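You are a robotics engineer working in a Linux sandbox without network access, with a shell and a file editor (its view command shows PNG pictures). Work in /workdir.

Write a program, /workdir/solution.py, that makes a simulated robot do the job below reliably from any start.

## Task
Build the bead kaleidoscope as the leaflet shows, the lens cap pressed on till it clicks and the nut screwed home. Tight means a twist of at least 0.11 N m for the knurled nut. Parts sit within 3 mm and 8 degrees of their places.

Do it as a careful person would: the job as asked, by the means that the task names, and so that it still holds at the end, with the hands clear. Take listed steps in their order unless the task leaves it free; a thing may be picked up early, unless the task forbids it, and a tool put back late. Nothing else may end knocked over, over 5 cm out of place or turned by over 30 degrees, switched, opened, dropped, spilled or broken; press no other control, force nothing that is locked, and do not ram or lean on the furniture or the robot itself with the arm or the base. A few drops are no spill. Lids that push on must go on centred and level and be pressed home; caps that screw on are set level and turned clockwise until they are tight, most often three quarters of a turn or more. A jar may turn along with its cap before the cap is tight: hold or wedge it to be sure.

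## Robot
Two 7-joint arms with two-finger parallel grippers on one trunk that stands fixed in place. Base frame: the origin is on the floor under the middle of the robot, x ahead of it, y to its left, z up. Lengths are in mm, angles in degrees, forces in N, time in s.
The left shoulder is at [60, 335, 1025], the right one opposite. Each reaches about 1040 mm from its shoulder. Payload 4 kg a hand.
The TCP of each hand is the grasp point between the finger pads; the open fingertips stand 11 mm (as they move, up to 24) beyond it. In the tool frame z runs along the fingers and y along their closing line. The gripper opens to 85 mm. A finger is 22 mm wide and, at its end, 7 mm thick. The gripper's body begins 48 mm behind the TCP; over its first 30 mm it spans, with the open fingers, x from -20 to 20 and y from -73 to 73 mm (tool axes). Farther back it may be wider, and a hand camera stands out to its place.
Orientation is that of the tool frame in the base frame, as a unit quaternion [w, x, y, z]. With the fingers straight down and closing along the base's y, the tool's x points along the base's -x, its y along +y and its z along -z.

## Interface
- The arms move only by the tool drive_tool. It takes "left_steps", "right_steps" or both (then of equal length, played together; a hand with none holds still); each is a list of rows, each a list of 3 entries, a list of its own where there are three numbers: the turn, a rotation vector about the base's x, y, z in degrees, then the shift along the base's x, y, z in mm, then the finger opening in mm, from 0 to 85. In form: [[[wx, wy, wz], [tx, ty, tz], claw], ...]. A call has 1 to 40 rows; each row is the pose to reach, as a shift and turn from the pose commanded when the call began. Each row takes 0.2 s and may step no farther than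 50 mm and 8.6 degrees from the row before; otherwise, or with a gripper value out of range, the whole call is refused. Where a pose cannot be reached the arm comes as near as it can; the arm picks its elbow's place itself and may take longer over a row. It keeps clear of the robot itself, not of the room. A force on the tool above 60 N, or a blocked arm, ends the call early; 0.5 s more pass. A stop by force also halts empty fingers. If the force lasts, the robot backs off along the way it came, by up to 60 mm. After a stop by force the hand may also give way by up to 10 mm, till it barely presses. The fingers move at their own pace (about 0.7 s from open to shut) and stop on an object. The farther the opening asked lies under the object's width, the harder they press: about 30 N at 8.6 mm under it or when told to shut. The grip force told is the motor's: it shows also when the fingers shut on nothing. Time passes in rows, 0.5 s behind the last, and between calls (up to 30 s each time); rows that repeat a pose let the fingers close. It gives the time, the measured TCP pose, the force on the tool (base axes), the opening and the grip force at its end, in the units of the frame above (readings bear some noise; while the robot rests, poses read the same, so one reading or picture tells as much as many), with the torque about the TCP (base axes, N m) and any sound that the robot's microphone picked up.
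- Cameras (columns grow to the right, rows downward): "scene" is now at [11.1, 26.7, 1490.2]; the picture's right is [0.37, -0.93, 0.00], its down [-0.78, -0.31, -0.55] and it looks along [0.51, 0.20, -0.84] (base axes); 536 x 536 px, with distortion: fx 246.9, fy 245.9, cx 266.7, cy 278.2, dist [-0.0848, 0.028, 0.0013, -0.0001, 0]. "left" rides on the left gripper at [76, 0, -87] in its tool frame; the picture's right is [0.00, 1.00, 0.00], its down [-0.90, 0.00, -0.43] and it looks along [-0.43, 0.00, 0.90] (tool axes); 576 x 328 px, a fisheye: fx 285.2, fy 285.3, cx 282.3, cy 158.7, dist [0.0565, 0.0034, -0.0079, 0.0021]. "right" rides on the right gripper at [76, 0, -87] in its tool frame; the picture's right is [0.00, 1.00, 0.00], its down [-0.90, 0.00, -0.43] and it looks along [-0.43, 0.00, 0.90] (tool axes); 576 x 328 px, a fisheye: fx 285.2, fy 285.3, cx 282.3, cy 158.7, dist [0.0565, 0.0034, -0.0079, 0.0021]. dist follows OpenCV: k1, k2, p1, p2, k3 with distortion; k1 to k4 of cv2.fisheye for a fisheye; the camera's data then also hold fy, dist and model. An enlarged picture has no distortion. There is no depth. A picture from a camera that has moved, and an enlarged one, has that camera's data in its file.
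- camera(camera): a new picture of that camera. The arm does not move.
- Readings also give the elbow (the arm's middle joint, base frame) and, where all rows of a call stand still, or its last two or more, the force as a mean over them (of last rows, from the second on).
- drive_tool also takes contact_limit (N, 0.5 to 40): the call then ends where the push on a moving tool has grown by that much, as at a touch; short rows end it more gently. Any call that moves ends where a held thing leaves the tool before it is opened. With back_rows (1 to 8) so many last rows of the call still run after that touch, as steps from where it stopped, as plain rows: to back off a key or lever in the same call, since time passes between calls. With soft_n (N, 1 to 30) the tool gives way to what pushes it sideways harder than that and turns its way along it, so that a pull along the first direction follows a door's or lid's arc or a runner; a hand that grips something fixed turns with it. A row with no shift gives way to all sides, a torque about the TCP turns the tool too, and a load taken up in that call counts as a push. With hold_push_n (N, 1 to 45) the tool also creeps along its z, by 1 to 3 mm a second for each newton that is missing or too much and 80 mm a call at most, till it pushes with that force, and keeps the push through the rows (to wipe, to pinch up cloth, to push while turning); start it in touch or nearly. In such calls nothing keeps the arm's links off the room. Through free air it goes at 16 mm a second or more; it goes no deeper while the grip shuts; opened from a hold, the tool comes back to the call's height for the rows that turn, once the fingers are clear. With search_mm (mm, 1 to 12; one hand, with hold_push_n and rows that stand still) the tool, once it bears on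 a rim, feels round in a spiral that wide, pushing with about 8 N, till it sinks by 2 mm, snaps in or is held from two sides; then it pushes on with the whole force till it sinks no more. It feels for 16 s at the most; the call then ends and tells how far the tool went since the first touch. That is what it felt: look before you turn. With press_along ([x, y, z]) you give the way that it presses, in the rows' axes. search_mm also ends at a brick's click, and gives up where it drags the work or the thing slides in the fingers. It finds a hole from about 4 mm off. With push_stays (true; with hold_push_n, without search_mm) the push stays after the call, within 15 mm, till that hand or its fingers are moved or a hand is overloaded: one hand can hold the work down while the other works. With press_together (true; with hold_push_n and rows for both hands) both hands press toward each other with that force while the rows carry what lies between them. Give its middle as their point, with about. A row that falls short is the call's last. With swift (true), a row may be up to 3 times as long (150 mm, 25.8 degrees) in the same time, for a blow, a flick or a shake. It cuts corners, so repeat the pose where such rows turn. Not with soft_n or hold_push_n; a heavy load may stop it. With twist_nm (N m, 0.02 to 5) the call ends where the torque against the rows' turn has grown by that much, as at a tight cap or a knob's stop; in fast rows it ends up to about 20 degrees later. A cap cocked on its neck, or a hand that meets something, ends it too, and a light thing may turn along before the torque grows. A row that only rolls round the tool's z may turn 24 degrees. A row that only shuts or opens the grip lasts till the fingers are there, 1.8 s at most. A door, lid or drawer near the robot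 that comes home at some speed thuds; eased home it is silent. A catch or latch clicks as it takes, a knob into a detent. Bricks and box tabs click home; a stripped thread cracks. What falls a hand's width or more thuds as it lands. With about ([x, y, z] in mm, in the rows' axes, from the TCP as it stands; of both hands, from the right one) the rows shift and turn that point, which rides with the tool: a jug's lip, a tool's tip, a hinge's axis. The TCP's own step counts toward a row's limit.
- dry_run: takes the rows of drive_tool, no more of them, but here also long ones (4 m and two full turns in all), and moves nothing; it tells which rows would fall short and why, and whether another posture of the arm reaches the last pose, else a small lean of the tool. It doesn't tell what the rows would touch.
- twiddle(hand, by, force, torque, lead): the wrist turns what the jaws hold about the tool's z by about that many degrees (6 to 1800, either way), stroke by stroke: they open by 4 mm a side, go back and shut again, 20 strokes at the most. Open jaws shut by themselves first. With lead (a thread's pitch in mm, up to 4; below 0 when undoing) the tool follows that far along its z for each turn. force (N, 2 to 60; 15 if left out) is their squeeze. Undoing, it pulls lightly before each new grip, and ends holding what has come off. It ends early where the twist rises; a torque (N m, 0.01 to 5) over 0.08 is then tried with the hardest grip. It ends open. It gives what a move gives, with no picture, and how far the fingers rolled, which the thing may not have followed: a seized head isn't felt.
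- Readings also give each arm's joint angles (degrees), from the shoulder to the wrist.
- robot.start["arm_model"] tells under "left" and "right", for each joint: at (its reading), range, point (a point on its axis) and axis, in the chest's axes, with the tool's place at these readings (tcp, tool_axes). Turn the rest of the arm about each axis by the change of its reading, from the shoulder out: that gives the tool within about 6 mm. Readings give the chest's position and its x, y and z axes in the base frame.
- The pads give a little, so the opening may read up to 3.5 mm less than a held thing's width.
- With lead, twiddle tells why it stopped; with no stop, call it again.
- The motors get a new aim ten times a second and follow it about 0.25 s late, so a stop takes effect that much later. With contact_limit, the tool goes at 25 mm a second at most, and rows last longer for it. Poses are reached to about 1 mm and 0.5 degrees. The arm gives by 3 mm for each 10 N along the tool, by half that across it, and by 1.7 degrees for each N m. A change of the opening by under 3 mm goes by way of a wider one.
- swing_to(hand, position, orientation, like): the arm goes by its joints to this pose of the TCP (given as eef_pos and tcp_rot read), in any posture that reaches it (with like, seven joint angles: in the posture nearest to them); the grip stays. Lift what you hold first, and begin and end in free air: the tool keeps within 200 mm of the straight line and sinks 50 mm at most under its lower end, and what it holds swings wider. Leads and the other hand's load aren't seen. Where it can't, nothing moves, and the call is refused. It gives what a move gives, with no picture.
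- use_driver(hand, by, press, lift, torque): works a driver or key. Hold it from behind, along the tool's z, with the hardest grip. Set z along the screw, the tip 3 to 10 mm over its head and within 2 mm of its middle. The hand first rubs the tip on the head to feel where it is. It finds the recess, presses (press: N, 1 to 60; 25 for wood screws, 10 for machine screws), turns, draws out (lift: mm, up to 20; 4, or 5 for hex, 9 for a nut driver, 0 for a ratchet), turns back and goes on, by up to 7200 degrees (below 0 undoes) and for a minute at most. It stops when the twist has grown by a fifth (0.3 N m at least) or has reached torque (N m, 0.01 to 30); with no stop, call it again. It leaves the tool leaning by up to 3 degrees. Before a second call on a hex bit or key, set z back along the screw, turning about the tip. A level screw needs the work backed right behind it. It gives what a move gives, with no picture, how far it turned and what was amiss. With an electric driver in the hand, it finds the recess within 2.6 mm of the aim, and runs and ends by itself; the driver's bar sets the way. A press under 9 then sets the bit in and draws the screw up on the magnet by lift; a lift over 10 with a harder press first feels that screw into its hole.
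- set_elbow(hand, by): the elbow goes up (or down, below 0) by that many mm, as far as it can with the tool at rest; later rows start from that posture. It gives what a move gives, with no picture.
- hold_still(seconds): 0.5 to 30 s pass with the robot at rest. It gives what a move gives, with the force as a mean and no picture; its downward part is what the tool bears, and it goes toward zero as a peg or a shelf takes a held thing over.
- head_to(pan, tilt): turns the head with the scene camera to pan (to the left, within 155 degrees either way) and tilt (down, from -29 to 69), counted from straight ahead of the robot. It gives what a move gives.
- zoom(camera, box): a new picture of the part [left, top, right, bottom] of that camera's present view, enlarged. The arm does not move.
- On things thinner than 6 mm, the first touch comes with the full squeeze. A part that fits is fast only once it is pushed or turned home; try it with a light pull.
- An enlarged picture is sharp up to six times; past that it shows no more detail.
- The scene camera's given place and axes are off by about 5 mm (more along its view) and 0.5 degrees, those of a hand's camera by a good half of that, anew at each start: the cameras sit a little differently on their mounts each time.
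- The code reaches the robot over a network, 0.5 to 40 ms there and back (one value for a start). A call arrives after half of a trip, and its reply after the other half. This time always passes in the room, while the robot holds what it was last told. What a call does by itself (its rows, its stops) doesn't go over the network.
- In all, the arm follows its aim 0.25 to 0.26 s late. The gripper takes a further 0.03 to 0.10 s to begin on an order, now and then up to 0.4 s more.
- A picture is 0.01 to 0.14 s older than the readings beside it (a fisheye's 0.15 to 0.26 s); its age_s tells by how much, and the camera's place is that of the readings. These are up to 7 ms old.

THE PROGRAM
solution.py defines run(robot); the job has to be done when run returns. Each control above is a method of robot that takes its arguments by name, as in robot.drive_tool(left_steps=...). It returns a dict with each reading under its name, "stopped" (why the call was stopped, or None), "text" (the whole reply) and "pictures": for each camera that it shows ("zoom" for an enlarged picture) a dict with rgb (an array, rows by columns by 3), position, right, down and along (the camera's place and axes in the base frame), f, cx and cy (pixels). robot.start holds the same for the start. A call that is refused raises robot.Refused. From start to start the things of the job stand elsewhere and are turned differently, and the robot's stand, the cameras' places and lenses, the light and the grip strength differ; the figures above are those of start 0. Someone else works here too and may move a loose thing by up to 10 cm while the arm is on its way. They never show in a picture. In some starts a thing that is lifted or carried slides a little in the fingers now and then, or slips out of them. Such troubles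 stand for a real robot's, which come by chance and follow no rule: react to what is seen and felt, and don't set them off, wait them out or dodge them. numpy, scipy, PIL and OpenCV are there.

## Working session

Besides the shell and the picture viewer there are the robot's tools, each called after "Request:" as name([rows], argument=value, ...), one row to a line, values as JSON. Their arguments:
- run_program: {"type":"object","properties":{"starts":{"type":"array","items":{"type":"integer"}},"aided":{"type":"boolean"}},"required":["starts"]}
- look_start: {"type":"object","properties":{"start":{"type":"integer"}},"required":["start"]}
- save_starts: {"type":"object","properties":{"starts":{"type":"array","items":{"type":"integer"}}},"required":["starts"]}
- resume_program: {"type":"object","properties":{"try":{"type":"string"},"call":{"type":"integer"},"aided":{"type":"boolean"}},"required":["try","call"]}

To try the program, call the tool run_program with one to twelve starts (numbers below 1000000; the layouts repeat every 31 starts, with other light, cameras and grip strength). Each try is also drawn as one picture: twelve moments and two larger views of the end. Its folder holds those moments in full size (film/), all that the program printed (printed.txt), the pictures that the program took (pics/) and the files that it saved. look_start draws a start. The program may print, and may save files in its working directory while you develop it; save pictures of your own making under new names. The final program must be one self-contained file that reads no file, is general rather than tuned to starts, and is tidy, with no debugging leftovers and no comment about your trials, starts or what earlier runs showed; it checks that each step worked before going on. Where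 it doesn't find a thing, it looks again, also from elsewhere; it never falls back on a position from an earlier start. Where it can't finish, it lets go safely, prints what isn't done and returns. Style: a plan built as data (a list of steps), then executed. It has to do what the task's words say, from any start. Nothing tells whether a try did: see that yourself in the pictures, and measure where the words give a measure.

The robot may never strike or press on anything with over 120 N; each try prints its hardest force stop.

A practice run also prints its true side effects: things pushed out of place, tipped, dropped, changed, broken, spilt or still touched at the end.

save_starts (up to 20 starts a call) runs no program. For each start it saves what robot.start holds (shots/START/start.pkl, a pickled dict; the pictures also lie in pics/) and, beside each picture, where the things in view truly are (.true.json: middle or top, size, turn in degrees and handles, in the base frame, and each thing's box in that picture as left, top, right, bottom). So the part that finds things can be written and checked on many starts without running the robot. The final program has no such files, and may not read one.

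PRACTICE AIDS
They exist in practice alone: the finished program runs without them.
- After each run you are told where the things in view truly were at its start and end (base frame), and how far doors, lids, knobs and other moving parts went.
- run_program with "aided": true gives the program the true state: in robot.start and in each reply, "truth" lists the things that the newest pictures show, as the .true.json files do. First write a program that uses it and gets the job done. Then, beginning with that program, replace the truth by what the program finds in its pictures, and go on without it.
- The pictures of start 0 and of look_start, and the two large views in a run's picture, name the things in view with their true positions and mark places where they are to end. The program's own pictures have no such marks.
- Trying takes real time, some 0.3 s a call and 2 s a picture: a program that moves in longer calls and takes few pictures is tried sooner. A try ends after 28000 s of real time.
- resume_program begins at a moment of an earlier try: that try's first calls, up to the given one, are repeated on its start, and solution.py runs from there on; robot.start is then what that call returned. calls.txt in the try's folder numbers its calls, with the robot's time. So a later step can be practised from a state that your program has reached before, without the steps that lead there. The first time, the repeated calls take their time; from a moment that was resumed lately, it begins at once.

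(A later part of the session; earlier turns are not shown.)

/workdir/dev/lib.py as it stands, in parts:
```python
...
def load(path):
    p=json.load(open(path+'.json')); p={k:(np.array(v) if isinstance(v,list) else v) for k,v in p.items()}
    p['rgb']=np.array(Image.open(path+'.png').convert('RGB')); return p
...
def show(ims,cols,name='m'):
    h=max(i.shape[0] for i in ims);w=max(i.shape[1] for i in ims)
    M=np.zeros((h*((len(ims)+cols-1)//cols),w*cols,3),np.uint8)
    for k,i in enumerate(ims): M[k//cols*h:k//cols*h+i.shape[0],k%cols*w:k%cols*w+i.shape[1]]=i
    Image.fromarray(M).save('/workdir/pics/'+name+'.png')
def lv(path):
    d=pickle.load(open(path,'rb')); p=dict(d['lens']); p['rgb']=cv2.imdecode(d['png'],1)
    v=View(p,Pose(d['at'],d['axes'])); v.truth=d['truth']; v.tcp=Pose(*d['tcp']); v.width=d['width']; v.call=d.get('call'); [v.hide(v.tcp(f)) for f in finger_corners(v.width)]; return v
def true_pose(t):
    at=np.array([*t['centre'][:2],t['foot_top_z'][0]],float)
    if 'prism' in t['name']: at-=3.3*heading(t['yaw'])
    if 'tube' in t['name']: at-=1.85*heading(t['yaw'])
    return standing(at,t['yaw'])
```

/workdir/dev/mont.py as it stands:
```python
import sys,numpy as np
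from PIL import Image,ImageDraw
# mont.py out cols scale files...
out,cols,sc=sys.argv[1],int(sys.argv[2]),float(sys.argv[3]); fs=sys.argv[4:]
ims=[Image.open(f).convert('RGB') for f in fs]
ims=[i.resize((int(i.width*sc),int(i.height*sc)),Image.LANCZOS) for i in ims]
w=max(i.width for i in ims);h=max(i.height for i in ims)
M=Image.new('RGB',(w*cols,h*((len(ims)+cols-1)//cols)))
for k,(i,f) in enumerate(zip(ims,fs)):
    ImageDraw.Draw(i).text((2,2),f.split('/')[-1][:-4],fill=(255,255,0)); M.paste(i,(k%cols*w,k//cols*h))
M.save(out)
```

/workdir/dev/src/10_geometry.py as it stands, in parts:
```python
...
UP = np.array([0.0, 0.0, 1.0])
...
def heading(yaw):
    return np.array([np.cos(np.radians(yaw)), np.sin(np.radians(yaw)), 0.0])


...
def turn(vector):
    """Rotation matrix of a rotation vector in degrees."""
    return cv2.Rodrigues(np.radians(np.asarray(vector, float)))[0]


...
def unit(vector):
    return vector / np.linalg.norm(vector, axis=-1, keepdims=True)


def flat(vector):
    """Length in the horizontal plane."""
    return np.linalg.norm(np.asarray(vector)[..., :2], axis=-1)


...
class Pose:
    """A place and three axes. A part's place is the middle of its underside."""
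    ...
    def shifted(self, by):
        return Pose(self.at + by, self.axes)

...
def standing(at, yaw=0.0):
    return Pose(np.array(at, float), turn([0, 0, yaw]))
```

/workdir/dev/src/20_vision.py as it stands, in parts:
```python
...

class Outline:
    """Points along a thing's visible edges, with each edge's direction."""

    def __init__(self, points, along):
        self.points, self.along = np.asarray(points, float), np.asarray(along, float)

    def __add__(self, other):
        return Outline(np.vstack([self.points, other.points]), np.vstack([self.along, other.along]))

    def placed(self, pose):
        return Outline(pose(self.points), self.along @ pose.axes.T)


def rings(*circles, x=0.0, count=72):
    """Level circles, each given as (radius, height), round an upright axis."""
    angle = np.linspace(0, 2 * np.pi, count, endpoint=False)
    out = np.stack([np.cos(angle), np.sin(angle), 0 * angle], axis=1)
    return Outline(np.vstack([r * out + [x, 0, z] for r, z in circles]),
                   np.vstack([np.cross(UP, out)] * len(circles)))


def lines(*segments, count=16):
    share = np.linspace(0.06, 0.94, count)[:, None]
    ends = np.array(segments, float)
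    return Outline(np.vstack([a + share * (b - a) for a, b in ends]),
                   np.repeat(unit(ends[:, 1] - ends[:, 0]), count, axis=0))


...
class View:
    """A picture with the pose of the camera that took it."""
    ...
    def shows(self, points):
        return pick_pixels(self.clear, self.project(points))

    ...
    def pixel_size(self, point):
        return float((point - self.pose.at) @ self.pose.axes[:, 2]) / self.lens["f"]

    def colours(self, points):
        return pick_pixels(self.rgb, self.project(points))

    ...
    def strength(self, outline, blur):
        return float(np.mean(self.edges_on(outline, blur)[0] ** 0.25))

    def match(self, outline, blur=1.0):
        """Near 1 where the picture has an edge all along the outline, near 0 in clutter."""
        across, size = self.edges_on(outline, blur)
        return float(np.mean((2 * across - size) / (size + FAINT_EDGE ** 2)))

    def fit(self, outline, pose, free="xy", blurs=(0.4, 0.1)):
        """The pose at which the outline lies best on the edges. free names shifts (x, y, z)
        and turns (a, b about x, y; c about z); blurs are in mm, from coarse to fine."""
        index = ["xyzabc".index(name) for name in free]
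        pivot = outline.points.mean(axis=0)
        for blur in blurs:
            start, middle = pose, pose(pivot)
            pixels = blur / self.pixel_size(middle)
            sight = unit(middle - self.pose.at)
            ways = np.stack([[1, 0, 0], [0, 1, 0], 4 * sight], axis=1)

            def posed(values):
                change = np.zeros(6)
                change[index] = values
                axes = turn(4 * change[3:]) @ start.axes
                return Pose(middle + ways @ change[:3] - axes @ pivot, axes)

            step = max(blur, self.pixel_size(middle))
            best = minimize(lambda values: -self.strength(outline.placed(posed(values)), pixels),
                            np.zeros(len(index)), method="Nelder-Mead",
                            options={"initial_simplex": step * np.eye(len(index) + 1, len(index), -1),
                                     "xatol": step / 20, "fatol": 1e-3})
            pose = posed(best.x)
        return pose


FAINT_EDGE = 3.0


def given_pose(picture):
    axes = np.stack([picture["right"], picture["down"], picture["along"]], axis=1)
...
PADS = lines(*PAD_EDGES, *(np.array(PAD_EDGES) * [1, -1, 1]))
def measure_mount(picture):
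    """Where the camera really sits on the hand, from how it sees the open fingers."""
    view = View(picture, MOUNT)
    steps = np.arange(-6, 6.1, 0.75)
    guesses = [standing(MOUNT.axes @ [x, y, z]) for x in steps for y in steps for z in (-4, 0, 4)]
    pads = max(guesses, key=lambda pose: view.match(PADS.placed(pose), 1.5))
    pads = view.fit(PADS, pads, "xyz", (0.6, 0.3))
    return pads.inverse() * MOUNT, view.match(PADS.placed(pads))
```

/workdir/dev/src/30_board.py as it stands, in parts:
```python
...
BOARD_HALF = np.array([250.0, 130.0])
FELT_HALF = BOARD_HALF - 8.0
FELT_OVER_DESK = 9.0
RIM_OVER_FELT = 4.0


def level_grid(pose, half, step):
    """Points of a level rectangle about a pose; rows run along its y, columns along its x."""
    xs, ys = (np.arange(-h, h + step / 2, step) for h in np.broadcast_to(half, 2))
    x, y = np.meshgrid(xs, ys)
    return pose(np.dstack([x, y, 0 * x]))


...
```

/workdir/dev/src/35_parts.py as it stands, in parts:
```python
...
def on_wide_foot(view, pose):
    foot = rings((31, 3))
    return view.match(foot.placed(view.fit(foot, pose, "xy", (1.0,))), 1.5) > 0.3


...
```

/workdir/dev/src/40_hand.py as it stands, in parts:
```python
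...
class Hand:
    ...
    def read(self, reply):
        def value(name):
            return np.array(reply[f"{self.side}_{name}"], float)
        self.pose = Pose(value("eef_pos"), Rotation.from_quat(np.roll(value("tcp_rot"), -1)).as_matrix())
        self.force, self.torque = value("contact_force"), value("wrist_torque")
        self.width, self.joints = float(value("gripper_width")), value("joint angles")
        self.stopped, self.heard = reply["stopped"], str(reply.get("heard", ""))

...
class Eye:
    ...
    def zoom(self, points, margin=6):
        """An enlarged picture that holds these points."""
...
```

View /workdir/pics/m.png

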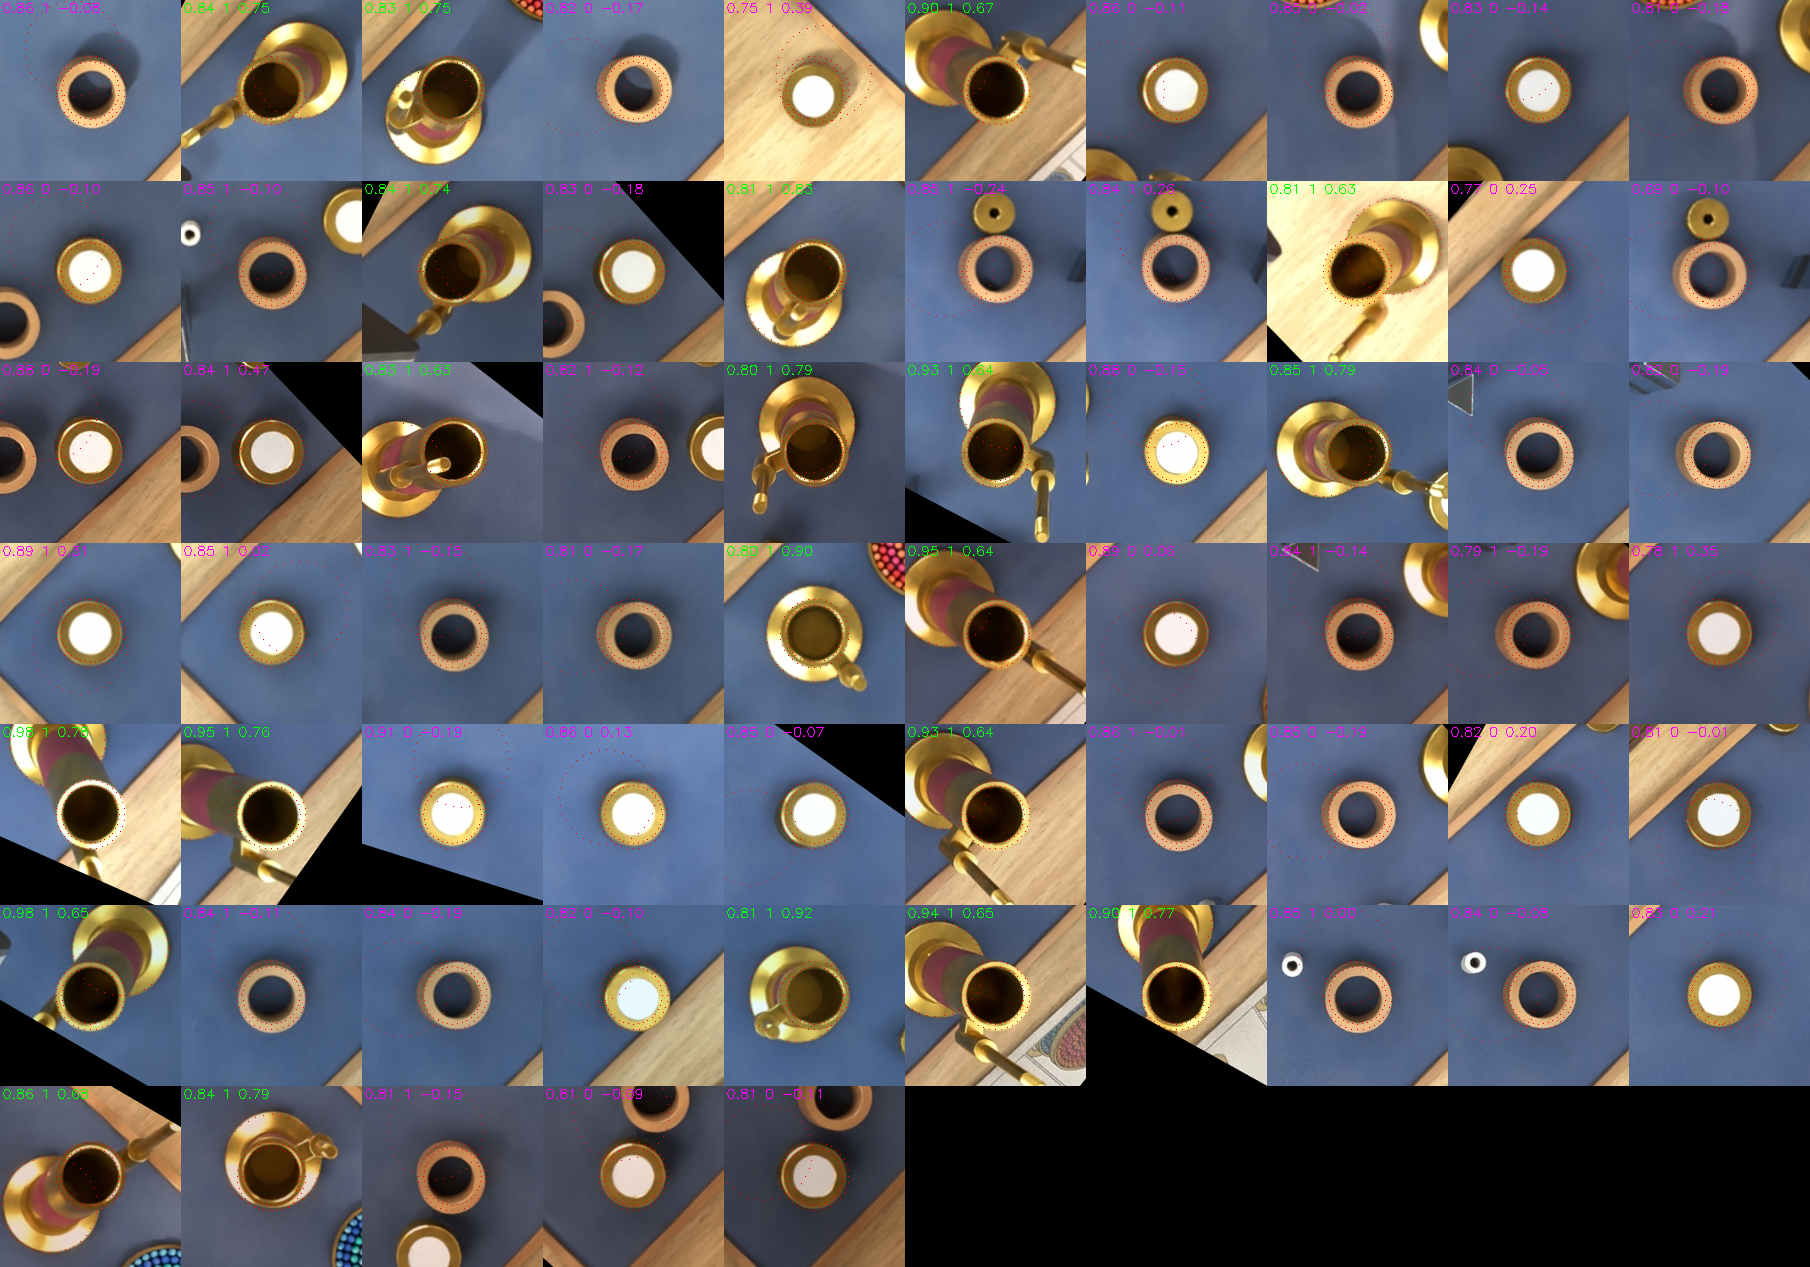

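```bash
cd /workdir/dev; python3 - <<'E'
s=open('src/35_parts.py').read()
s=s.replace('''    foot = rings((31, 3))
    return view.match(foot.placed(view.fit(foot, pose, "xy", (1.0,))), 1.5) > 0.3
''','''    return view.match(rings((31, 3)).placed(pose), 1.5) > 0.5
''')
open('src/35_parts.py','w').write(s)
E
grep -E "held|tilt|target|tip" ../runs/006_start0/printed.txt | cut -c1-150; cd ..; python3 dev/mont.py pics/m.png 5 0.62 runs/006_start0/pics/*zoom.png
```

```text
mirror prism held [-1.48  1.05 -0.08] 0.73 tool [-34.41  -4.24  82.25]
   with tilt [-1.64  2.1  -1.9 ] [ 0.18 -1.14 57.29]
   target [650.09 229.4  739.  ] 0.91 free z [650.09 229.39 738.06]
lens cap held [-0.37  1.04  0.43] 0.9 tool [-6.81 -0.2  24.81]
   with tilt [-0.2   1.05  0.6 ] [-0.66  0.   57.3 ]
   target [649.67 227.46 739.  ] 0.93 free z [649.66 227.45 739.15]
spacer collar held [ 0.38 -0.67  1.01] 0.82 tool [-6.74 -0.04 27.41]
   with tilt [ 0.54 -0.47  1.29] [-0.63 -0.54 57.29]
   target [675.3  241.26 739.  ] 0.53 free z [675.27 241.24 738.38]
blue bead wheel held [-0.22 -0.01  0.33] 0.59 tool [-10.4    0.07  33.28]
   with tilt [-0.11 -0.03  0.05] [-0.65  0.14 57.3 ]
   target [675.33 241.86 835.5 ] 0.52 free z [675.15 241.8  837.6 ]
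   tip [675.23 241.64 739.  ] 0.69
red bead wheel held [ 0.04 -0.05  0.5 ] 0.62 tool [-9.78 -0.05 33.21]
   with tilt [ 0.15 -0.1   0.27] [-0.34  0.5  57.3 ]
   target [675.74 241.26 849.5 ] 0.51 free z [675.67 241.25 851.16]
   tip [674.93 242.11 739.  ] 0.47
held t 225.8 [645.6 243.  959.4] F [-0.5, 0.5, 0.2] T [-0.01, -0.02, -0.01] w 26.3  [] ('kaleidoscope tube', [652.0, 228.0, 817.0], 31.0, 0)
knurled nut held [ 0.3  -0.68  0.22] 0.76 tool [-0.4   0.2  26.29]
   with tilt [ 0.66 -0.64  0.54] [-0.72  0.7  57.29]
   target [673.81 242.14 866.5 ] 0.54 free z [674.4  242.52 867.64]
   tip [674.8  242.21 739.  ] 0.61
```

View /workdir/pics/m.png

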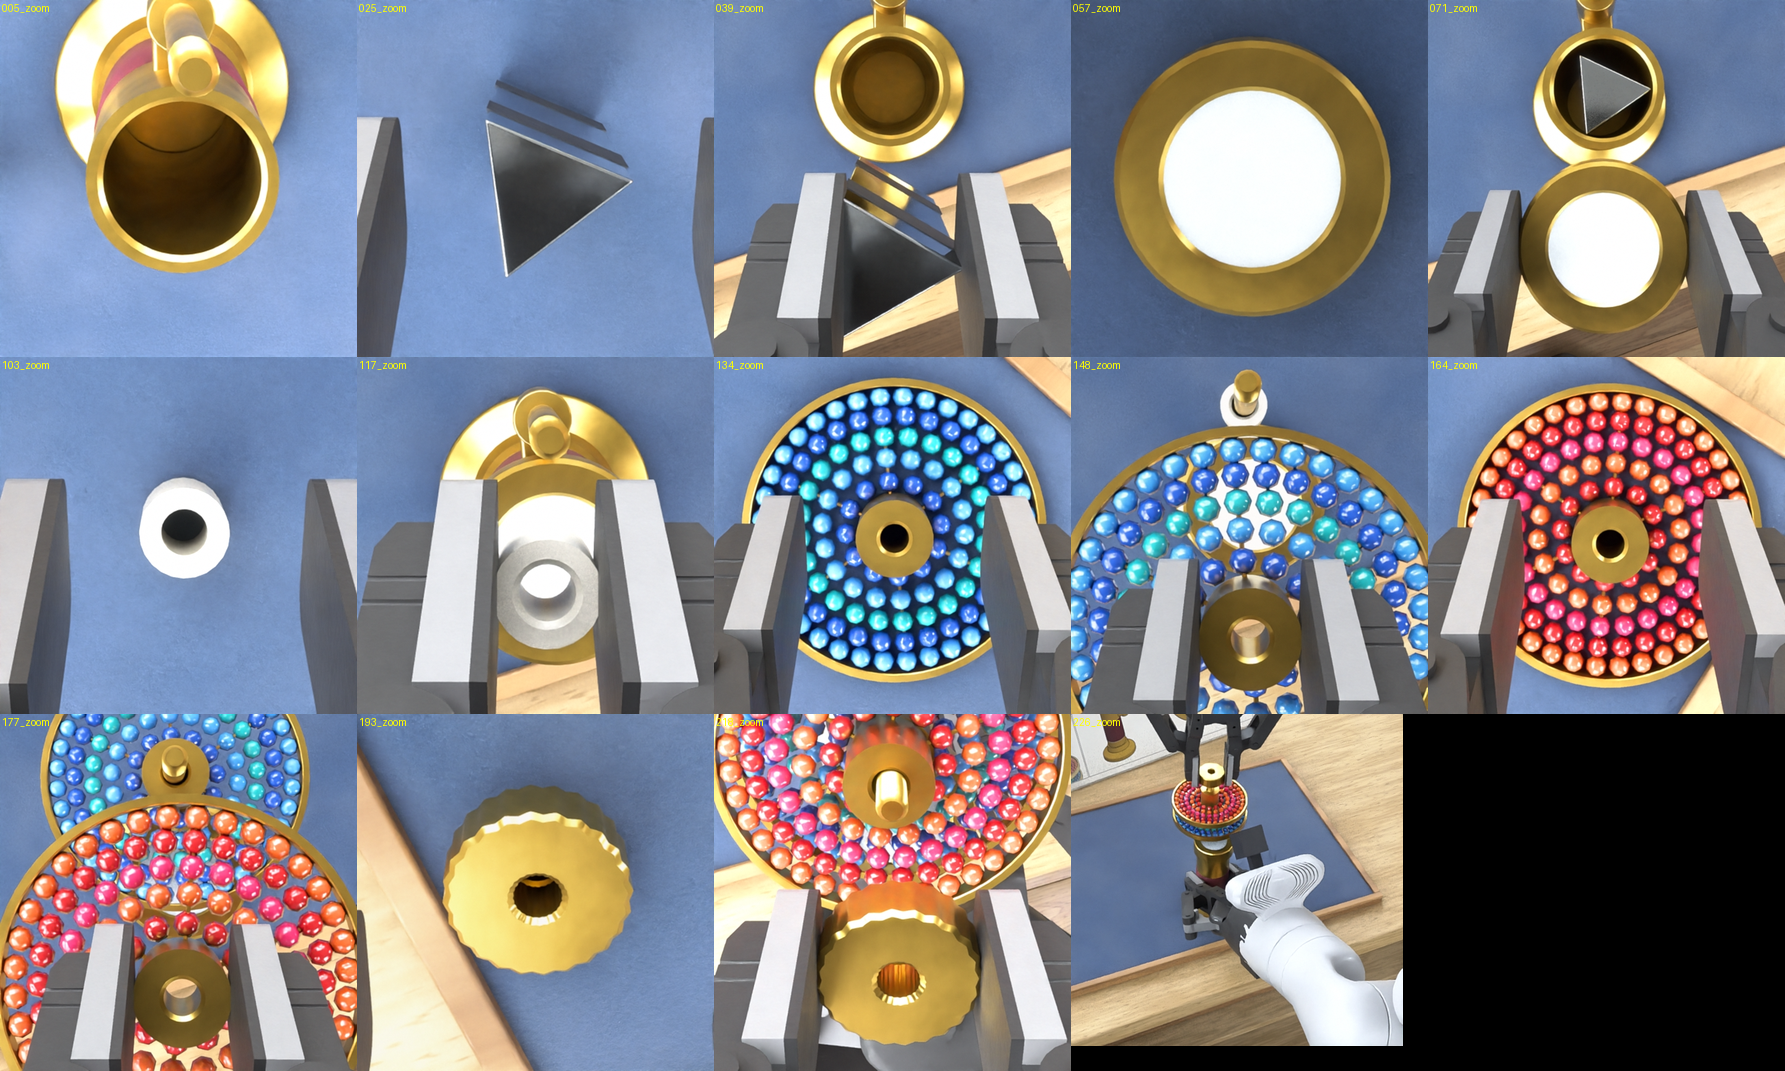

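```bash
cd /workdir/dev; cat > rim.py <<'E'
from lib import *
def rect(hx,hy,z):
    c=[(hx,hy,z),(-hx,hy,z),(-hx,-hy,z),(hx,-hy,z)]
    return lines(*zip(c,c[1:]+c[:1]),count=60)
ins=np.arange(-3,14.1,.5); zs=np.arange(-10,16.1,.5); S=np.zeros((len(zs),len(ins)))
for s in (3,5,6,7,10,12,15):
    vs=[lv(f) for f in sorted(glob.glob(f'data/sv{s}/view*.pkl'))]; t=vs[-1].truth['blue bead board']; p0=standing([*t['centre'][:2],739],t['yaw'])
    o=rect(250,130,5)+rect(242,122,5)
    r=minimize(lambda x:-sum(v.strength(o.placed(standing(p0.at+[x[0],x[1],0],p0.yaw+x[2]/4)),1.5) for v in vs),[0,0,0],method='Nelder-Mead',options={'initial_simplex':np.eye(4,3,-1)})
    p=standing(p0.at+[*r.x[:2],0],p0.yaw+r.x[2]/4); print(s,r.x)
    for i,z in enumerate(zs):
        for j,k in enumerate(ins): S[i,j]+=sum(v.strength(rect(250-k,130-k,z).placed(p),.8) for v in vs)
im=cv2.resize(((S-S.min())/np.ptp(S)*255).astype(np.uint8),None,fx=14,fy=14,interpolation=cv2.INTER_NEAREST)
im=np.dstack([im]*3).copy()
for j,k in enumerate(ins):
    if k%2==0: cv2.putText(im,'%d'%k,(j*14,12),0,.4,(255,0,0))
for i,z in enumerate(zs):
    if z%2==0: cv2.putText(im,'%d'%z,(0,i*14+11),0,.4,(0,255,0))
v=lv('data/sv3/view000.pkl')
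show([im,cv2.resize(v.lens['rgb'][0:150,230:380],None,fx=4.5,fy=4.5,interpolation=cv2.INTER_CUBIC)],2)
E
python3 rim.py
```

```text
3 [-0.56 -0.2   0.66]
5 [ 0.16 -0.77  0.88]
6 [0.67 1.84 0.44]
7 [ 1.41  0.75 -0.15]
10 [-0.81  0.35 -0.8 ]
12 [ 1.74 -0.24  0.24]
15 [-0.69  2.81  0.84]
```

View /workdir/pics/m.png

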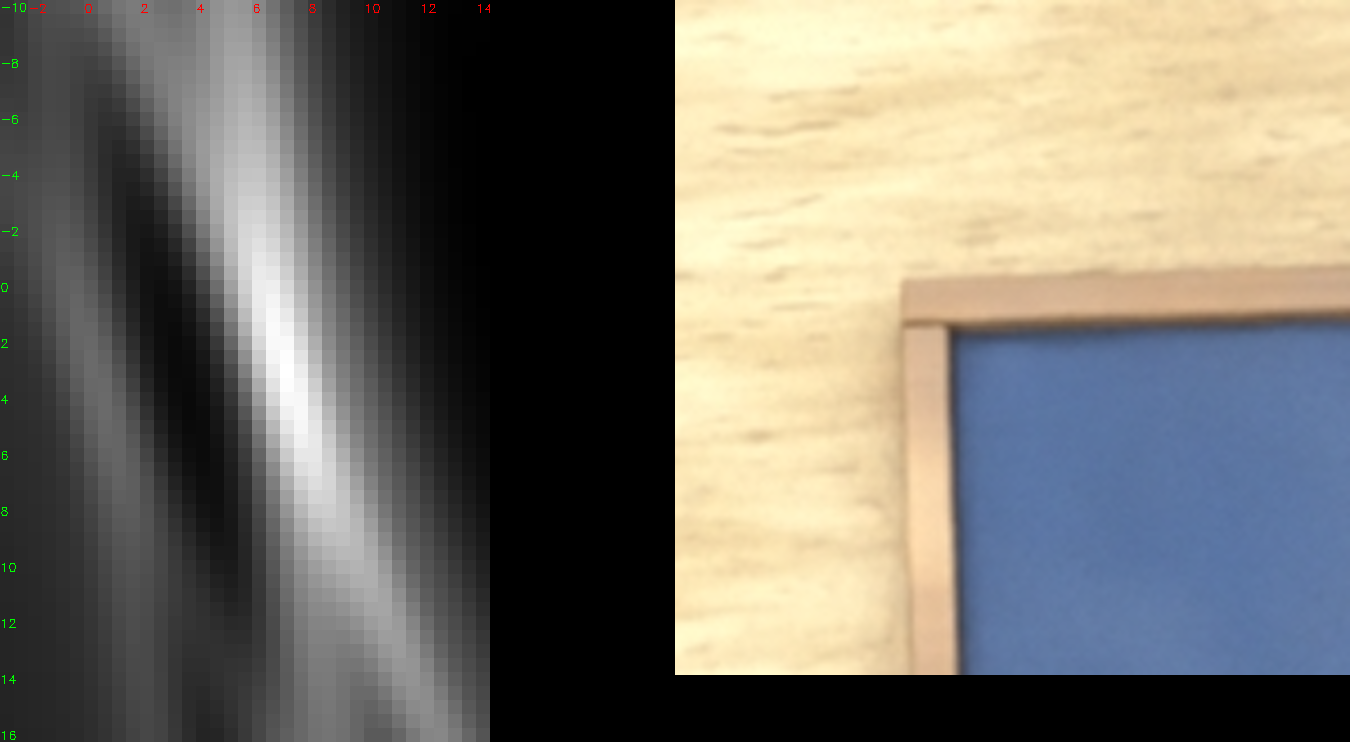

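```bash
cd /workdir/dev; python3 - <<'E'
s=open('src/20_vision.py').read()
i=s.index('    def fit(self'); j=s.index('FAINT_EDGE = 3.0')
s=s[:i].rstrip()+'''


def fit(views, outline, pose, free="xy", blurs=(0.4, 0.2, 0.1)):
    """The pose at which the outline lies best on the edges in these views. free names shifts
    (x, y, z) and turns (a, b about x, y; c about z); blurs are in mm, from coarse to fine."""
    index = ["xyzabc".index(name) for name in free]
    pivot = outline.points.mean(axis=0)
    degrees = np.degrees(1 / np.linalg.norm(outline.points - pivot, axis=1).mean())
    for blur in blurs:
        start, middle = pose, pose(pivot)
        pixel = np.mean([view.pixel_size(middle) for view in views])
        sight = unit(middle - np.mean([view.pose.at for view in views], axis=0))
        ways = np.stack([[1, 0, 0], [0, 1, 0], 4 * sight], axis=1)

        def posed(values):
            change = np.zeros(6)
            change[index] = values
            axes = turn(degrees * change[3:]) @ start.axes
            return Pose(middle + ways @ change[:3] - axes @ pivot, axes)

        def misfit(values):
            placed = outline.placed(posed(values))
            return -sum(view.strength(placed, blur / pixel) for view in views)

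        step = max(blur, pixel)
        pose = posed(minimize(misfit, np.zeros(len(index)), method="Nelder-Mead",
                              options={"initial_simplex": step * np.eye(len(index) + 1, len(index), -1),
                                       "xatol": step / 20, "fatol": 1e-3}).x)
    return pose


'''+s[j+len('FAINT_EDGE = 3.0\n\n\n'):]
s=s.replace('''class Outline:''','''FAINT_EDGE = 3.0


class Outline:''',1).replace('view.fit(PADS, pads,','fit([view], PADS, pads,')
open('src/20_vision.py','w').write(s)
s=open('src/30_board.py').read()
s=s.replace("BOARD_HALF - 8.0","BOARD_HALF - 7.0").replace("RIM_OVER_FELT = 4.0","RIM_OVER_FELT = 3.5")
s=s.replace('''def level_grid''','''def rectangle(half, height):
    corners = [[*(half * sign), height] for sign in ((1, 1), (-1, 1), (-1, -1), (1, -1))]
    return lines(*zip(corners, corners[1:] + corners[:1]), count=80)


FELT_EDGE = rectangle(FELT_HALF, RIM_OVER_FELT - 0.5)


def level_grid''')
open('src/30_board.py','w').write(s)
E
cat > b2.py <<'E'
from lib import *
N={'lens cap':CAP,'spacer collar':COLLAR,'blue bead wheel':BLUE_WHEEL,'red bead wheel':RED_WHEEL,'knurled nut':NUT}
for d in sorted(glob.glob('data/sv*')):
    vs=[lv(f) for f in sorted(glob.glob(d+'/view*.pkl'))]; b0=Pose(*pickle.load(open(d+'/board.pkl','rb'))); t=vs[-1].truth.get('blue bead board'); t0=time.time()
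    o=[]
    for dz in (0,15,-15):
        b=fit(vs,FELT_EDGE,b0.shifted(UP*dz),'xyzc',(8,4,2,1,.5)); o.append(b.at[2])
    zs=[]
    for n,P in N.items():
        tp=true_pose(vs[-1].truth[n]); w=[v for v in vs if v.shows(tp(P.outline.points)).min()>.99]
        if len(w)>1: zs.append(fit(w,P.outline,tp,'xyz',(1.5,.7,.3)).at[2]-tp.at[2])
    print(d[7:],np.array(o),t and (b.at[:2]-t['centre'][:2],round(b.yaw-t['yaw'],1)),np.array(zs),round(time.time()-t0,1))
E
python3 b2.py
```

```text
10 [738.74 738.72 738.74] (array([-0.53,  0.4 ]), -0.3) [-1.77 -0.71 -0.9  -0.59] 2.5
11 [738.59 738.55 738.59] (array([-1.77,  0.21]), 0.1) [ 0.55 -0.58 -0.22 -1.16 -0.39] 2.4
12 [739.66 739.7  739.66] (array([1.61, 0.07]), 0.1) [-1.5  -2.73  0.5   0.27  0.47] 2.4
13 [737.69 737.73 737.7 ] (array([-0.92,  1.13]), -0.0) [ 1.2   2.07 -0.91  0.46] 3.2
14 [739.15 739.17 739.14] (array([ 1.07, -1.11]), 0.2) [ 1.32 -0.37  1.92  0.36 -0.09] 3.0
15 [739.45 739.47 739.46] (array([-0.34,  2.76]), 0.2) [-0.05 -2.05  2.06  1.52] 3.6
17 [738.41 738.4  738.44] (array([0.33, 0.36]), -0.3) [ 0.02 -0.23 -0.79  0.75 -0.59] 3.1
19 [739.33 739.37 739.36] (array([-0.45,  0.8 ]), 0.0) [ 1.04  0.9  -0.86 -0.31  2.48] 2.3
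3 [738.12 738.07 738.11] (array([-0.01, -0.13]), 0.1) [ 0.27  0.98 -1.61 -1.77  0.3 ] 2.3
5 [737.94 737.97 737.98] (array([ 0.47, -0.95]), 0.2) [ 1.79  0.31 -0.78 -1.41] 2.6
6 [739.67 739.73 739.71] (array([0.71, 1.75]), 0.2) [-1.12  1.29 -1.23  0.09] 2.6
7 [739.07 739.08 739.07] (array([1.32, 0.6 ]), -0.1) [ 0.37 -0.25 -4.42 -4.98  0.29] 2.5
9 [739.46 739.45 739.42] (array([1.83, 1.16]), 0.2) [ 1.12 -1.65  0.9  -1.3   1.04] 2.7
```

```bash
cd /workdir; cut -c1-190 runs/008_start0/printed.txt | tail -26; grep -E "press|eased| on " runs/006_start0/printed.txt | cut -c1-170 | head -14
```

```text
first t 240/12 yaw -145 j7 112 [675.3 242.5 917.8] [-3.0, -0.7, -3.0] 0.0 26.2 899.0 -50.0 31.0  
back t 246/23 yaw 135 j7 -119 [675.7 242.7 919.1] [-0.7, -0.4, -1.4] -0.01 40.4 899.0 -50.0 31.0  
fwd t 251/41 yaw -145 j7 112 [675.4 243.4 917.4] [0.7, 0.2, 0.1] -0.02 25.6 898.0 33.0 30.0  
back t 256/55 yaw 135 j7 -118 [675.5 242.3 918.5] [-0.1, -0.1, 0.1] 0.0 40.9 898.0 33.0 31.0  
fwd t 262/68 yaw -145 j7 112 [675.8 243.4 917. ] [-0.5, 1.1, 1.1] 0.01 26.1 897.0 111.0 30.0  
fwd t 272/88 yaw -145 j7 112 [675.7 243.3 915.8] [-0.9, 0.6, 0.0] -0.01 26.5 896.0 -169.0 30.0  
fwd t 283/110 yaw -145 j7 112 [675.1 243.7 915.1] [-1.0, -0.2, -0.9] -0.01 26.2 896.0 -88.0 30.0  
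fwd t 294/129 yaw -145 j7 112 [675.6 243.3 913.5] [-1.8, 0.0, 0.4] -0.05 25.7 895.0 -3.0 30.0  
fwd t 304/148 yaw -145 j7 112 [674.6 243.8 912.6] [-0.9, -1.1, 0.2] 0.01 25.6 894.0 75.0 30.0  
fwd t 315/170 yaw -145 j7 111 [675.  243.3 912. ] [-0.8, 0.3, 0.3] -0.04 26.4 893.0 154.0 30.0  
fwd t 322/185 yaw 117 j7 -100 [675.1 242.9 912. ] [-1.1, -0.2, -0.4] -0.07 26.3 893.0 136.0 30.0 stopped in row 5 (left hand): the torque grew by the amount asked; the 
stopped in row 5 (left hand): the torque grew by the amount asked; the commanded pose is now the measured one
slow t 324/188 yaw 116 j7 -99 [675.  242.9 912. ] [0.2, -1.0, 0.1] 0.12 26.3 893.0 135.0 30.0  
slow t 325/191 yaw 114 j7 -97 [675.  242.8 912. ] [0.3, -0.4, 0.2] 0.14 26.3 893.0 133.0 30.0  
slow t 326/194 yaw 112 j7 -95 [675.  242.8 912. ] [0.2, -0.3, 0.1] 0.15 26.3 893.0 131.0 30.0  
slow t 328/197 yaw 110 j7 -93 [675.3 242.9 912. ] [-1.3, 0.1, -0.4] 0.15 26.3 893.0 129.0 30.0  
slow t 330/203 yaw 108 j7 -91 [675.1 242.9 912. ] [-0.6, -0.6, 0.0] 0.17 26.3 893.0 127.0 30.0  
slow t 331/205 yaw 106 j7 -89 [675.1 242.9 912. ] [-0.1, -1.6, -0.6] 0.18 26.3 893.0 125.0 30.0  
slow t 332/209 yaw 100 j7 -83 [675.1 242.7 911.8] [-0.3, 0.1, -0.3] 0.14 26.3 893.0 119.0 30.0  
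slow t 334/214 yaw 94 j7 -78 [674.9 242.9 911.7] [-0.1, -0.8, -0.4] 0.14 26.3 893.0 119.0 30.0  
slow t 335/217 yaw 88 j7 -72 [675.4 241.7 911.9] [-1.0, 0.2, -0.2] -0.01 26.1 893.0 119.0 30.0  
slow t 336/220 yaw 82 j7 -67 [674.9 242.5 911.7] [0.2, 0.5, 0.3] 0.25 25.2 893.0 119.0 30.0  
slow t 338/222 yaw 76 j7 -61 [675.  242.6 911.6] [0.2, -0.2, -0.4] 0.4 26.1 893.0 119.0 30.0  
slow t 339/225 yaw 70 j7 -56 [675.  242.7 911.6] [0.4, -0.7, -2.4] 0.28 26.3 893.0 119.0 30.0  
slow t 340/228 yaw 64 j7 -50 [675.1 242.7 911.7] [0.6, -0.3, -3.6] 0.16 26.3 893.0 119.0 30.0  
slow t 342/232 yaw 58 j7 -44 [675.2 242.7 911.6] [-0.1, 0.6, -1.9] 0.12 26.3 893.0 119.0 30.0  
set t 23.9 [648.1 229.  851.5] F [0.9, -0.3, -4.2] T [0.0, -0.05, -0.01] w 34.6 stopped in row 7 (left hand): the force on the tool changed by as much as was asked; the c
 on t 79.3 [646.2 224.8 864.3] F [0.8, -0.3, 0.5] T [0.02, 0.03, 0.01] w 41.4 stopped in row 6 (left hand): the force on the tool changed by as much as was asked; the c [
 press t 80.8 [646.1 225.  864. ] F [-1.6, 1.0, 2.7] T [0.05, 0.09, 0.0] w 41.4  [] ('lens cap', [650.0, 227.0, 844.0], 64.0, 0)
 press t 82.3 [645.7 225.4 860.8] F [0.2, -0.7, 0.0] T [-0.02, 0.02, 0.01] w 41.4  [] ('lens cap', [649.0, 227.0, 841.0], 64.0, 0)
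 press t 83.8 [645.7 225.3 859.9] F [0.5, 0.2, -1.3] T [0.02, -0.01, -0.03] w 41.4  [] ('lens cap', [649.0, 227.0, 840.0], 64.0, 0)
 press t 85.3 [645.7 225.2 858.5] F [0.6, 0.3, 0.2] T [0.02, -0.04, 0.0] w 41.4  [] ('lens cap', [650.0, 227.0, 839.0], 64.0, 0)
 press t 86.8 [646.  225.3 857.1] F [0.0, 0.3, 0.6] T [0.03, -0.04, 0.01] w 41.4  [] ('lens cap', [650.0, 227.0, 838.0], 64.0, 0)
 press t 88.4 [646.  225.3 857. ] F [-1.9, 0.2, 4.2] T [0.05, 0.03, 0.01] w 41.4  [] ('lens cap', [650.0, 227.0, 837.0], 64.0, 0)
 press t 89.9 [646.2 225.2 857. ] F [-1.2, 1.1, 6.0] T [0.06, 0.04, 0.02] w 41.4  [] ('lens cap', [650.0, 227.0, 837.0], 64.0, 0)
 press t 91.4 [646.3 225.2 856.9] F [-2.5, -0.1, 7.8] T [-0.01, 0.01, -0.01] w 41.4  [] ('lens cap', [650.0, 227.0, 837.0], 64.0, 0)
 press t 92.9 [646.5 225.2 856.8] F [-2.7, 1.7, 10.2] T [0.07, 0.09, 0.03] w 41.4  [] ('lens cap', [650.0, 227.0, 837.0], 64.0, 0)
 press t 94.4 [646.  225.4 855.6] F [-2.4, 0.6, 9.2] T [0.1, 0.08, -0.04] w 41.4  ['heard: snap'] ('lens cap', [650.0, 227.0, 836.0], 64.0, 0)
 press t 95.9 [646.2 225.3 855.5] F [-3.9, 0.3, 13.4] T [0.06, 0.01, -0.02] w 41.4  [] ('lens cap', [650.0, 227.0, 836.0], 64.0, 0)
 press t 97.5 [646.4 225.3 855.5] F [-5.3, 1.1, 14.9] T [0.01, 0.06, 0.04] w 41.4  [] ('lens cap', [650.0, 227.0, 836.0], 64.0, 0)
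```

```bash
cd /workdir/dev; python3 - <<'E'
from lib import *
# prism bands, from the close picture of run 006
log=pickle.load(open('../runs/006_start0/log.pkl','rb')); fs=sorted(glob.glob('../runs/006_start0/pics/*zoom.png'))
p=load(fs[1][:-4]); v=View(p,Pose(log[1][0],log[1][1])); tp=true_pose(log[1][4]['mirror prism'])
tp=fit([v],PRISM.outline,tp,'xyc',(1,.4,.1)); print(tp.at,tp.yaw,fit([v],PRISM.outline,tp,'xyzc',(.4,.1)).at)
ims=[]
def faces(v,tp):
    for k in (60,180,300):
        n=heading(tp.yaw+k)
        if (v.pose.at-tp.at-n*6.5)@n>0:
            a,z=np.meshgrid(np.arange(-16,16,.2),np.arange(84,-6,-.2))
            im=v.colours(tp.at+n*6.55+a[...,None]*heading(tp.yaw+k+90)+z[...,None]*UP).astype(np.uint8).copy()
            for h in range(0,81,10): cv2.putText(im,'-%d'%h,(0,int((84-h)*5)+4),0,.35,(255,0,0))
            ims.append(im)
faces(v,tp)
for s in (5,13,17,12,10,19):
    vs=[lv(f) for f in sorted(glob.glob(f'data/sv{s}/view*.pkl'))]; tp=true_pose(vs[-1].truth['mirror prism'])
    v=max((v for v in vs if v.shows(tp(PRISM.outline.points)).min()>.9),key=lambda v:flat(v.pose.at-tp.at))
    faces(v,fit([v],PRISM.outline,tp,'xyc',(2,1,.4)))
show(ims,12)
E
```

```text
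[638.68 330.03 739.  ] 157.3306670776909 [637.55 330.1  734.78]
```

View /workdir/pics/m.png

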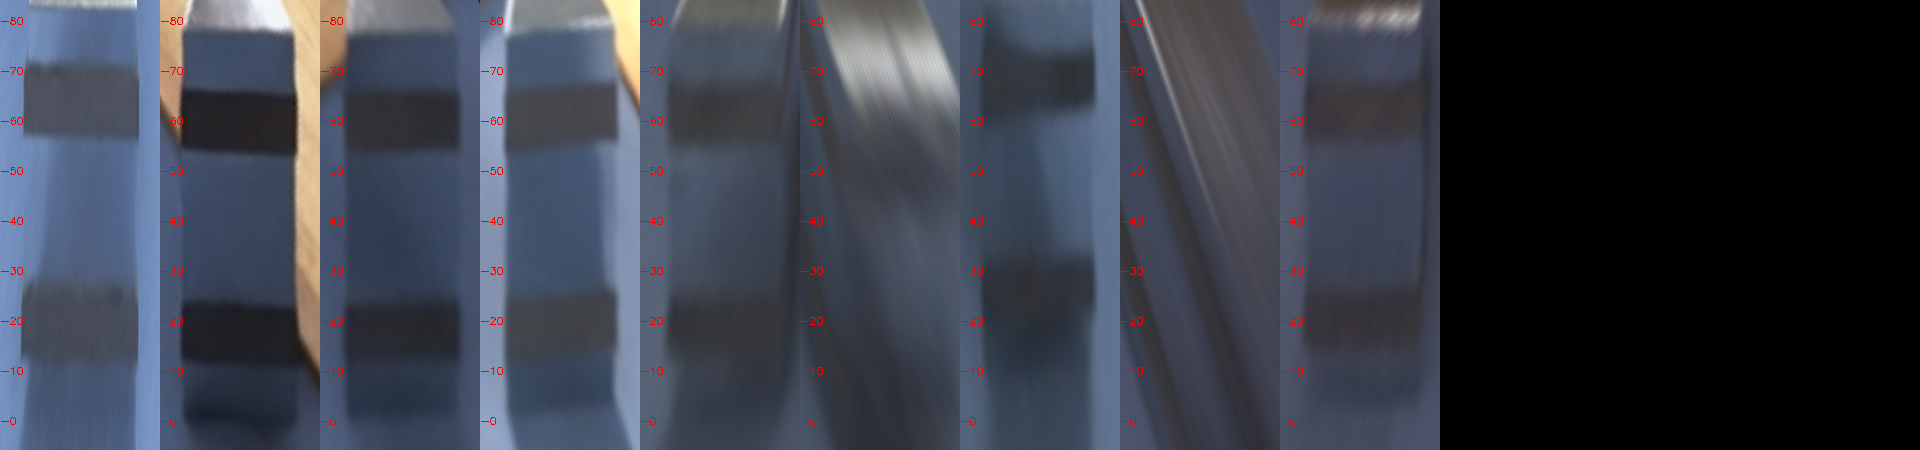

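```bash
cd /workdir/dev; python3 - <<'E'
from lib import *
log=pickle.load(open('../runs/006_start0/log.pkl','rb')); fs=sorted(glob.glob('../runs/006_start0/pics/*zoom.png'))
p=load(fs[1][:-4]); v=View(p,Pose(log[1][0],log[1][1])); tp=true_pose(log[1][4]['mirror prism'])
def tri(R,h=78):
    c=[R*heading(y)+h*UP for y in (0,120,240)]; return lines(*zip(c,c[1:]+c[:1]))
tp=fit([v],tri(12.9),tp,'xyc',(1,.4,.3)); print(tp.at,tp.yaw)
for k in (60,180,300):
    n=heading(tp.yaw+k); a,d=np.meshgrid(np.arange(-7,7,.2),np.arange(5.4,7.61,.1))
    print(v.colours(tp.at+n*d[...,None]+a[...,None]*heading(tp.yaw+k+90)+78*UP).mean((1,2)).round().astype(int))
print(np.arange(5.4,7.61,.1))
# tube side view
ims=[cv2.resize(v.lens['rgb'][150:400,180:480],None,fx=2.5,fy=2.5)]
for s in (3,7,19):
    vs=[lv(f) for f in sorted(glob.glob(f'data/sv{s}/view*.pkl'))]; tp=true_pose(vs[-1].truth['kaleidoscope tube'])
    best=max((v for v in vs if v.shows(tp(rings((7,70),(7,120),x=28.6).points)).min()>.9),key=lambda v:abs((v.pose.at-tp.at)@tp.axes[:,1]))
    tp=fit([best],TUBE.outline,tp,'xy',(1,.4))
    x,z=np.meshgrid(np.arange(-20,45,.25),np.arange(165,0,-.25)); im=best.colours(tp(np.dstack([x,0*x,z]))).astype(np.uint8).copy()
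    for h in range(0,161,10): cv2.putText(im,'-%d'%h,(0,int((165-h)*4)+4),0,.35,(255,0,0))
    ims.append(im)
show(ims[1:]+ims[:1],4)
E
```

```text
[638.46 330.06 739.  ] 157.48895828587635
[ 56  56  56  56  56  56  56  55  54  67 122 172 169 146 144 149 150 150 150 150 150 151 150]
[ 91  89  89 109 144 160 170 179 150 123 121 122 121 121 120 119 119 119 118 117 111  98  86]
[ 69  70  71  72  73  74  76  77  80  80  86 151 233 239 188 156 159 161 160 159 159 159 159]
[5.4 5.5 5.6 5.7 5.8 5.9 6.  6.1 6.2 6.3 6.4 6.5 6.6 6.7 6.8 6.9 7.  7.1 7.2 7.3 7.4 7.5 7.6]Traceback (most recent call last):
  File "<stdin>", line 15, in <module>
ValueError: max() iterable argument is empty
```

View /workdir/pics/m.png

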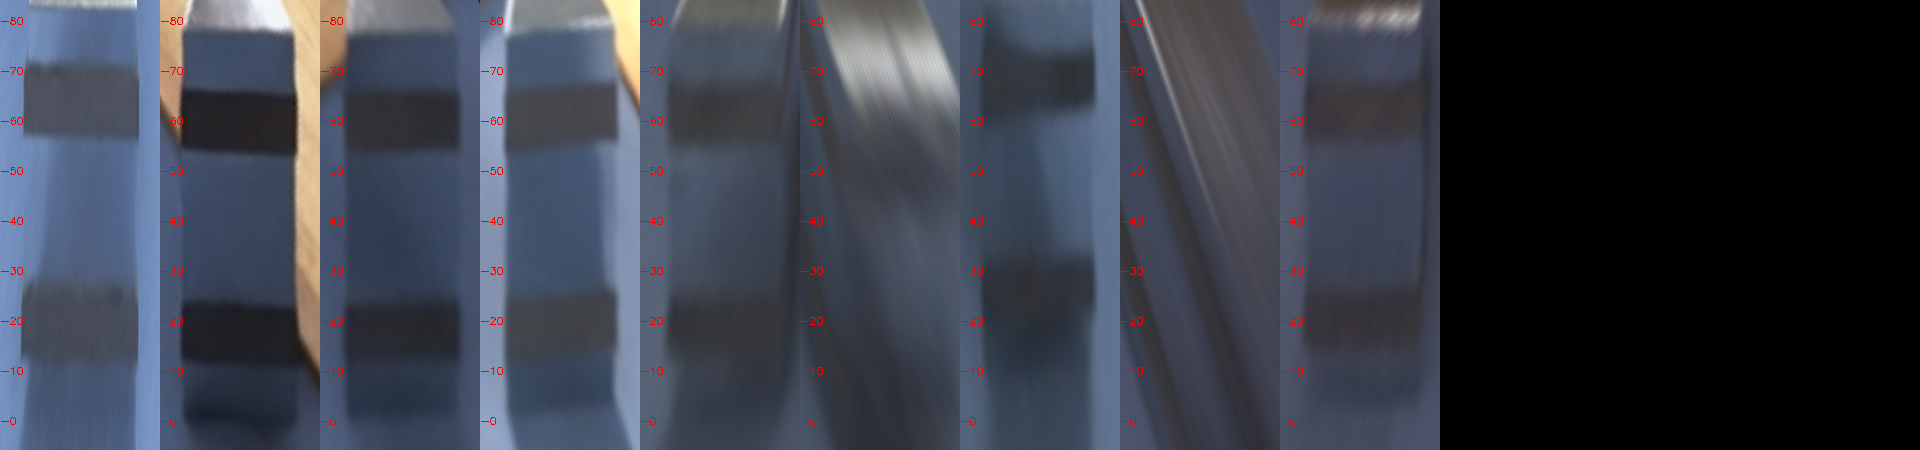

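```bash
cd /workdir/dev; python3 - <<'E'
from lib import *
ims=[]
for s in (5,7,9,11,13,15,17,19,6):
    vs=[lv(f) for f in sorted(glob.glob(f'data/sv{s}/view*.pkl'))]; tp=true_pose(vs[-1].truth['kaleidoscope tube'])
    c=[v for v in vs if v.shows(tp(rings((7,70),(7,120),x=28.6).points)).min()>.9]
    if not c: continue
    best=max(c,key=lambda v:abs((v.pose.at-tp.at)@tp.axes[:,1]))
    tp=fit([best],TUBE.outline,tp,'xy',(1,.4))
    x,z=np.meshgrid(np.arange(-10,45,.25),np.arange(165,0,-.25)); im=best.colours(tp(np.dstack([x,0*x,z]))).astype(np.uint8).copy()
    for h in range(0,161,10): cv2.putText(im,'-%d'%h,(0,int((165-h)*4)+4),0,.35,(255,0,0))
    ims.append(im)
show(ims,9)
E
```

```text
(no output)
```

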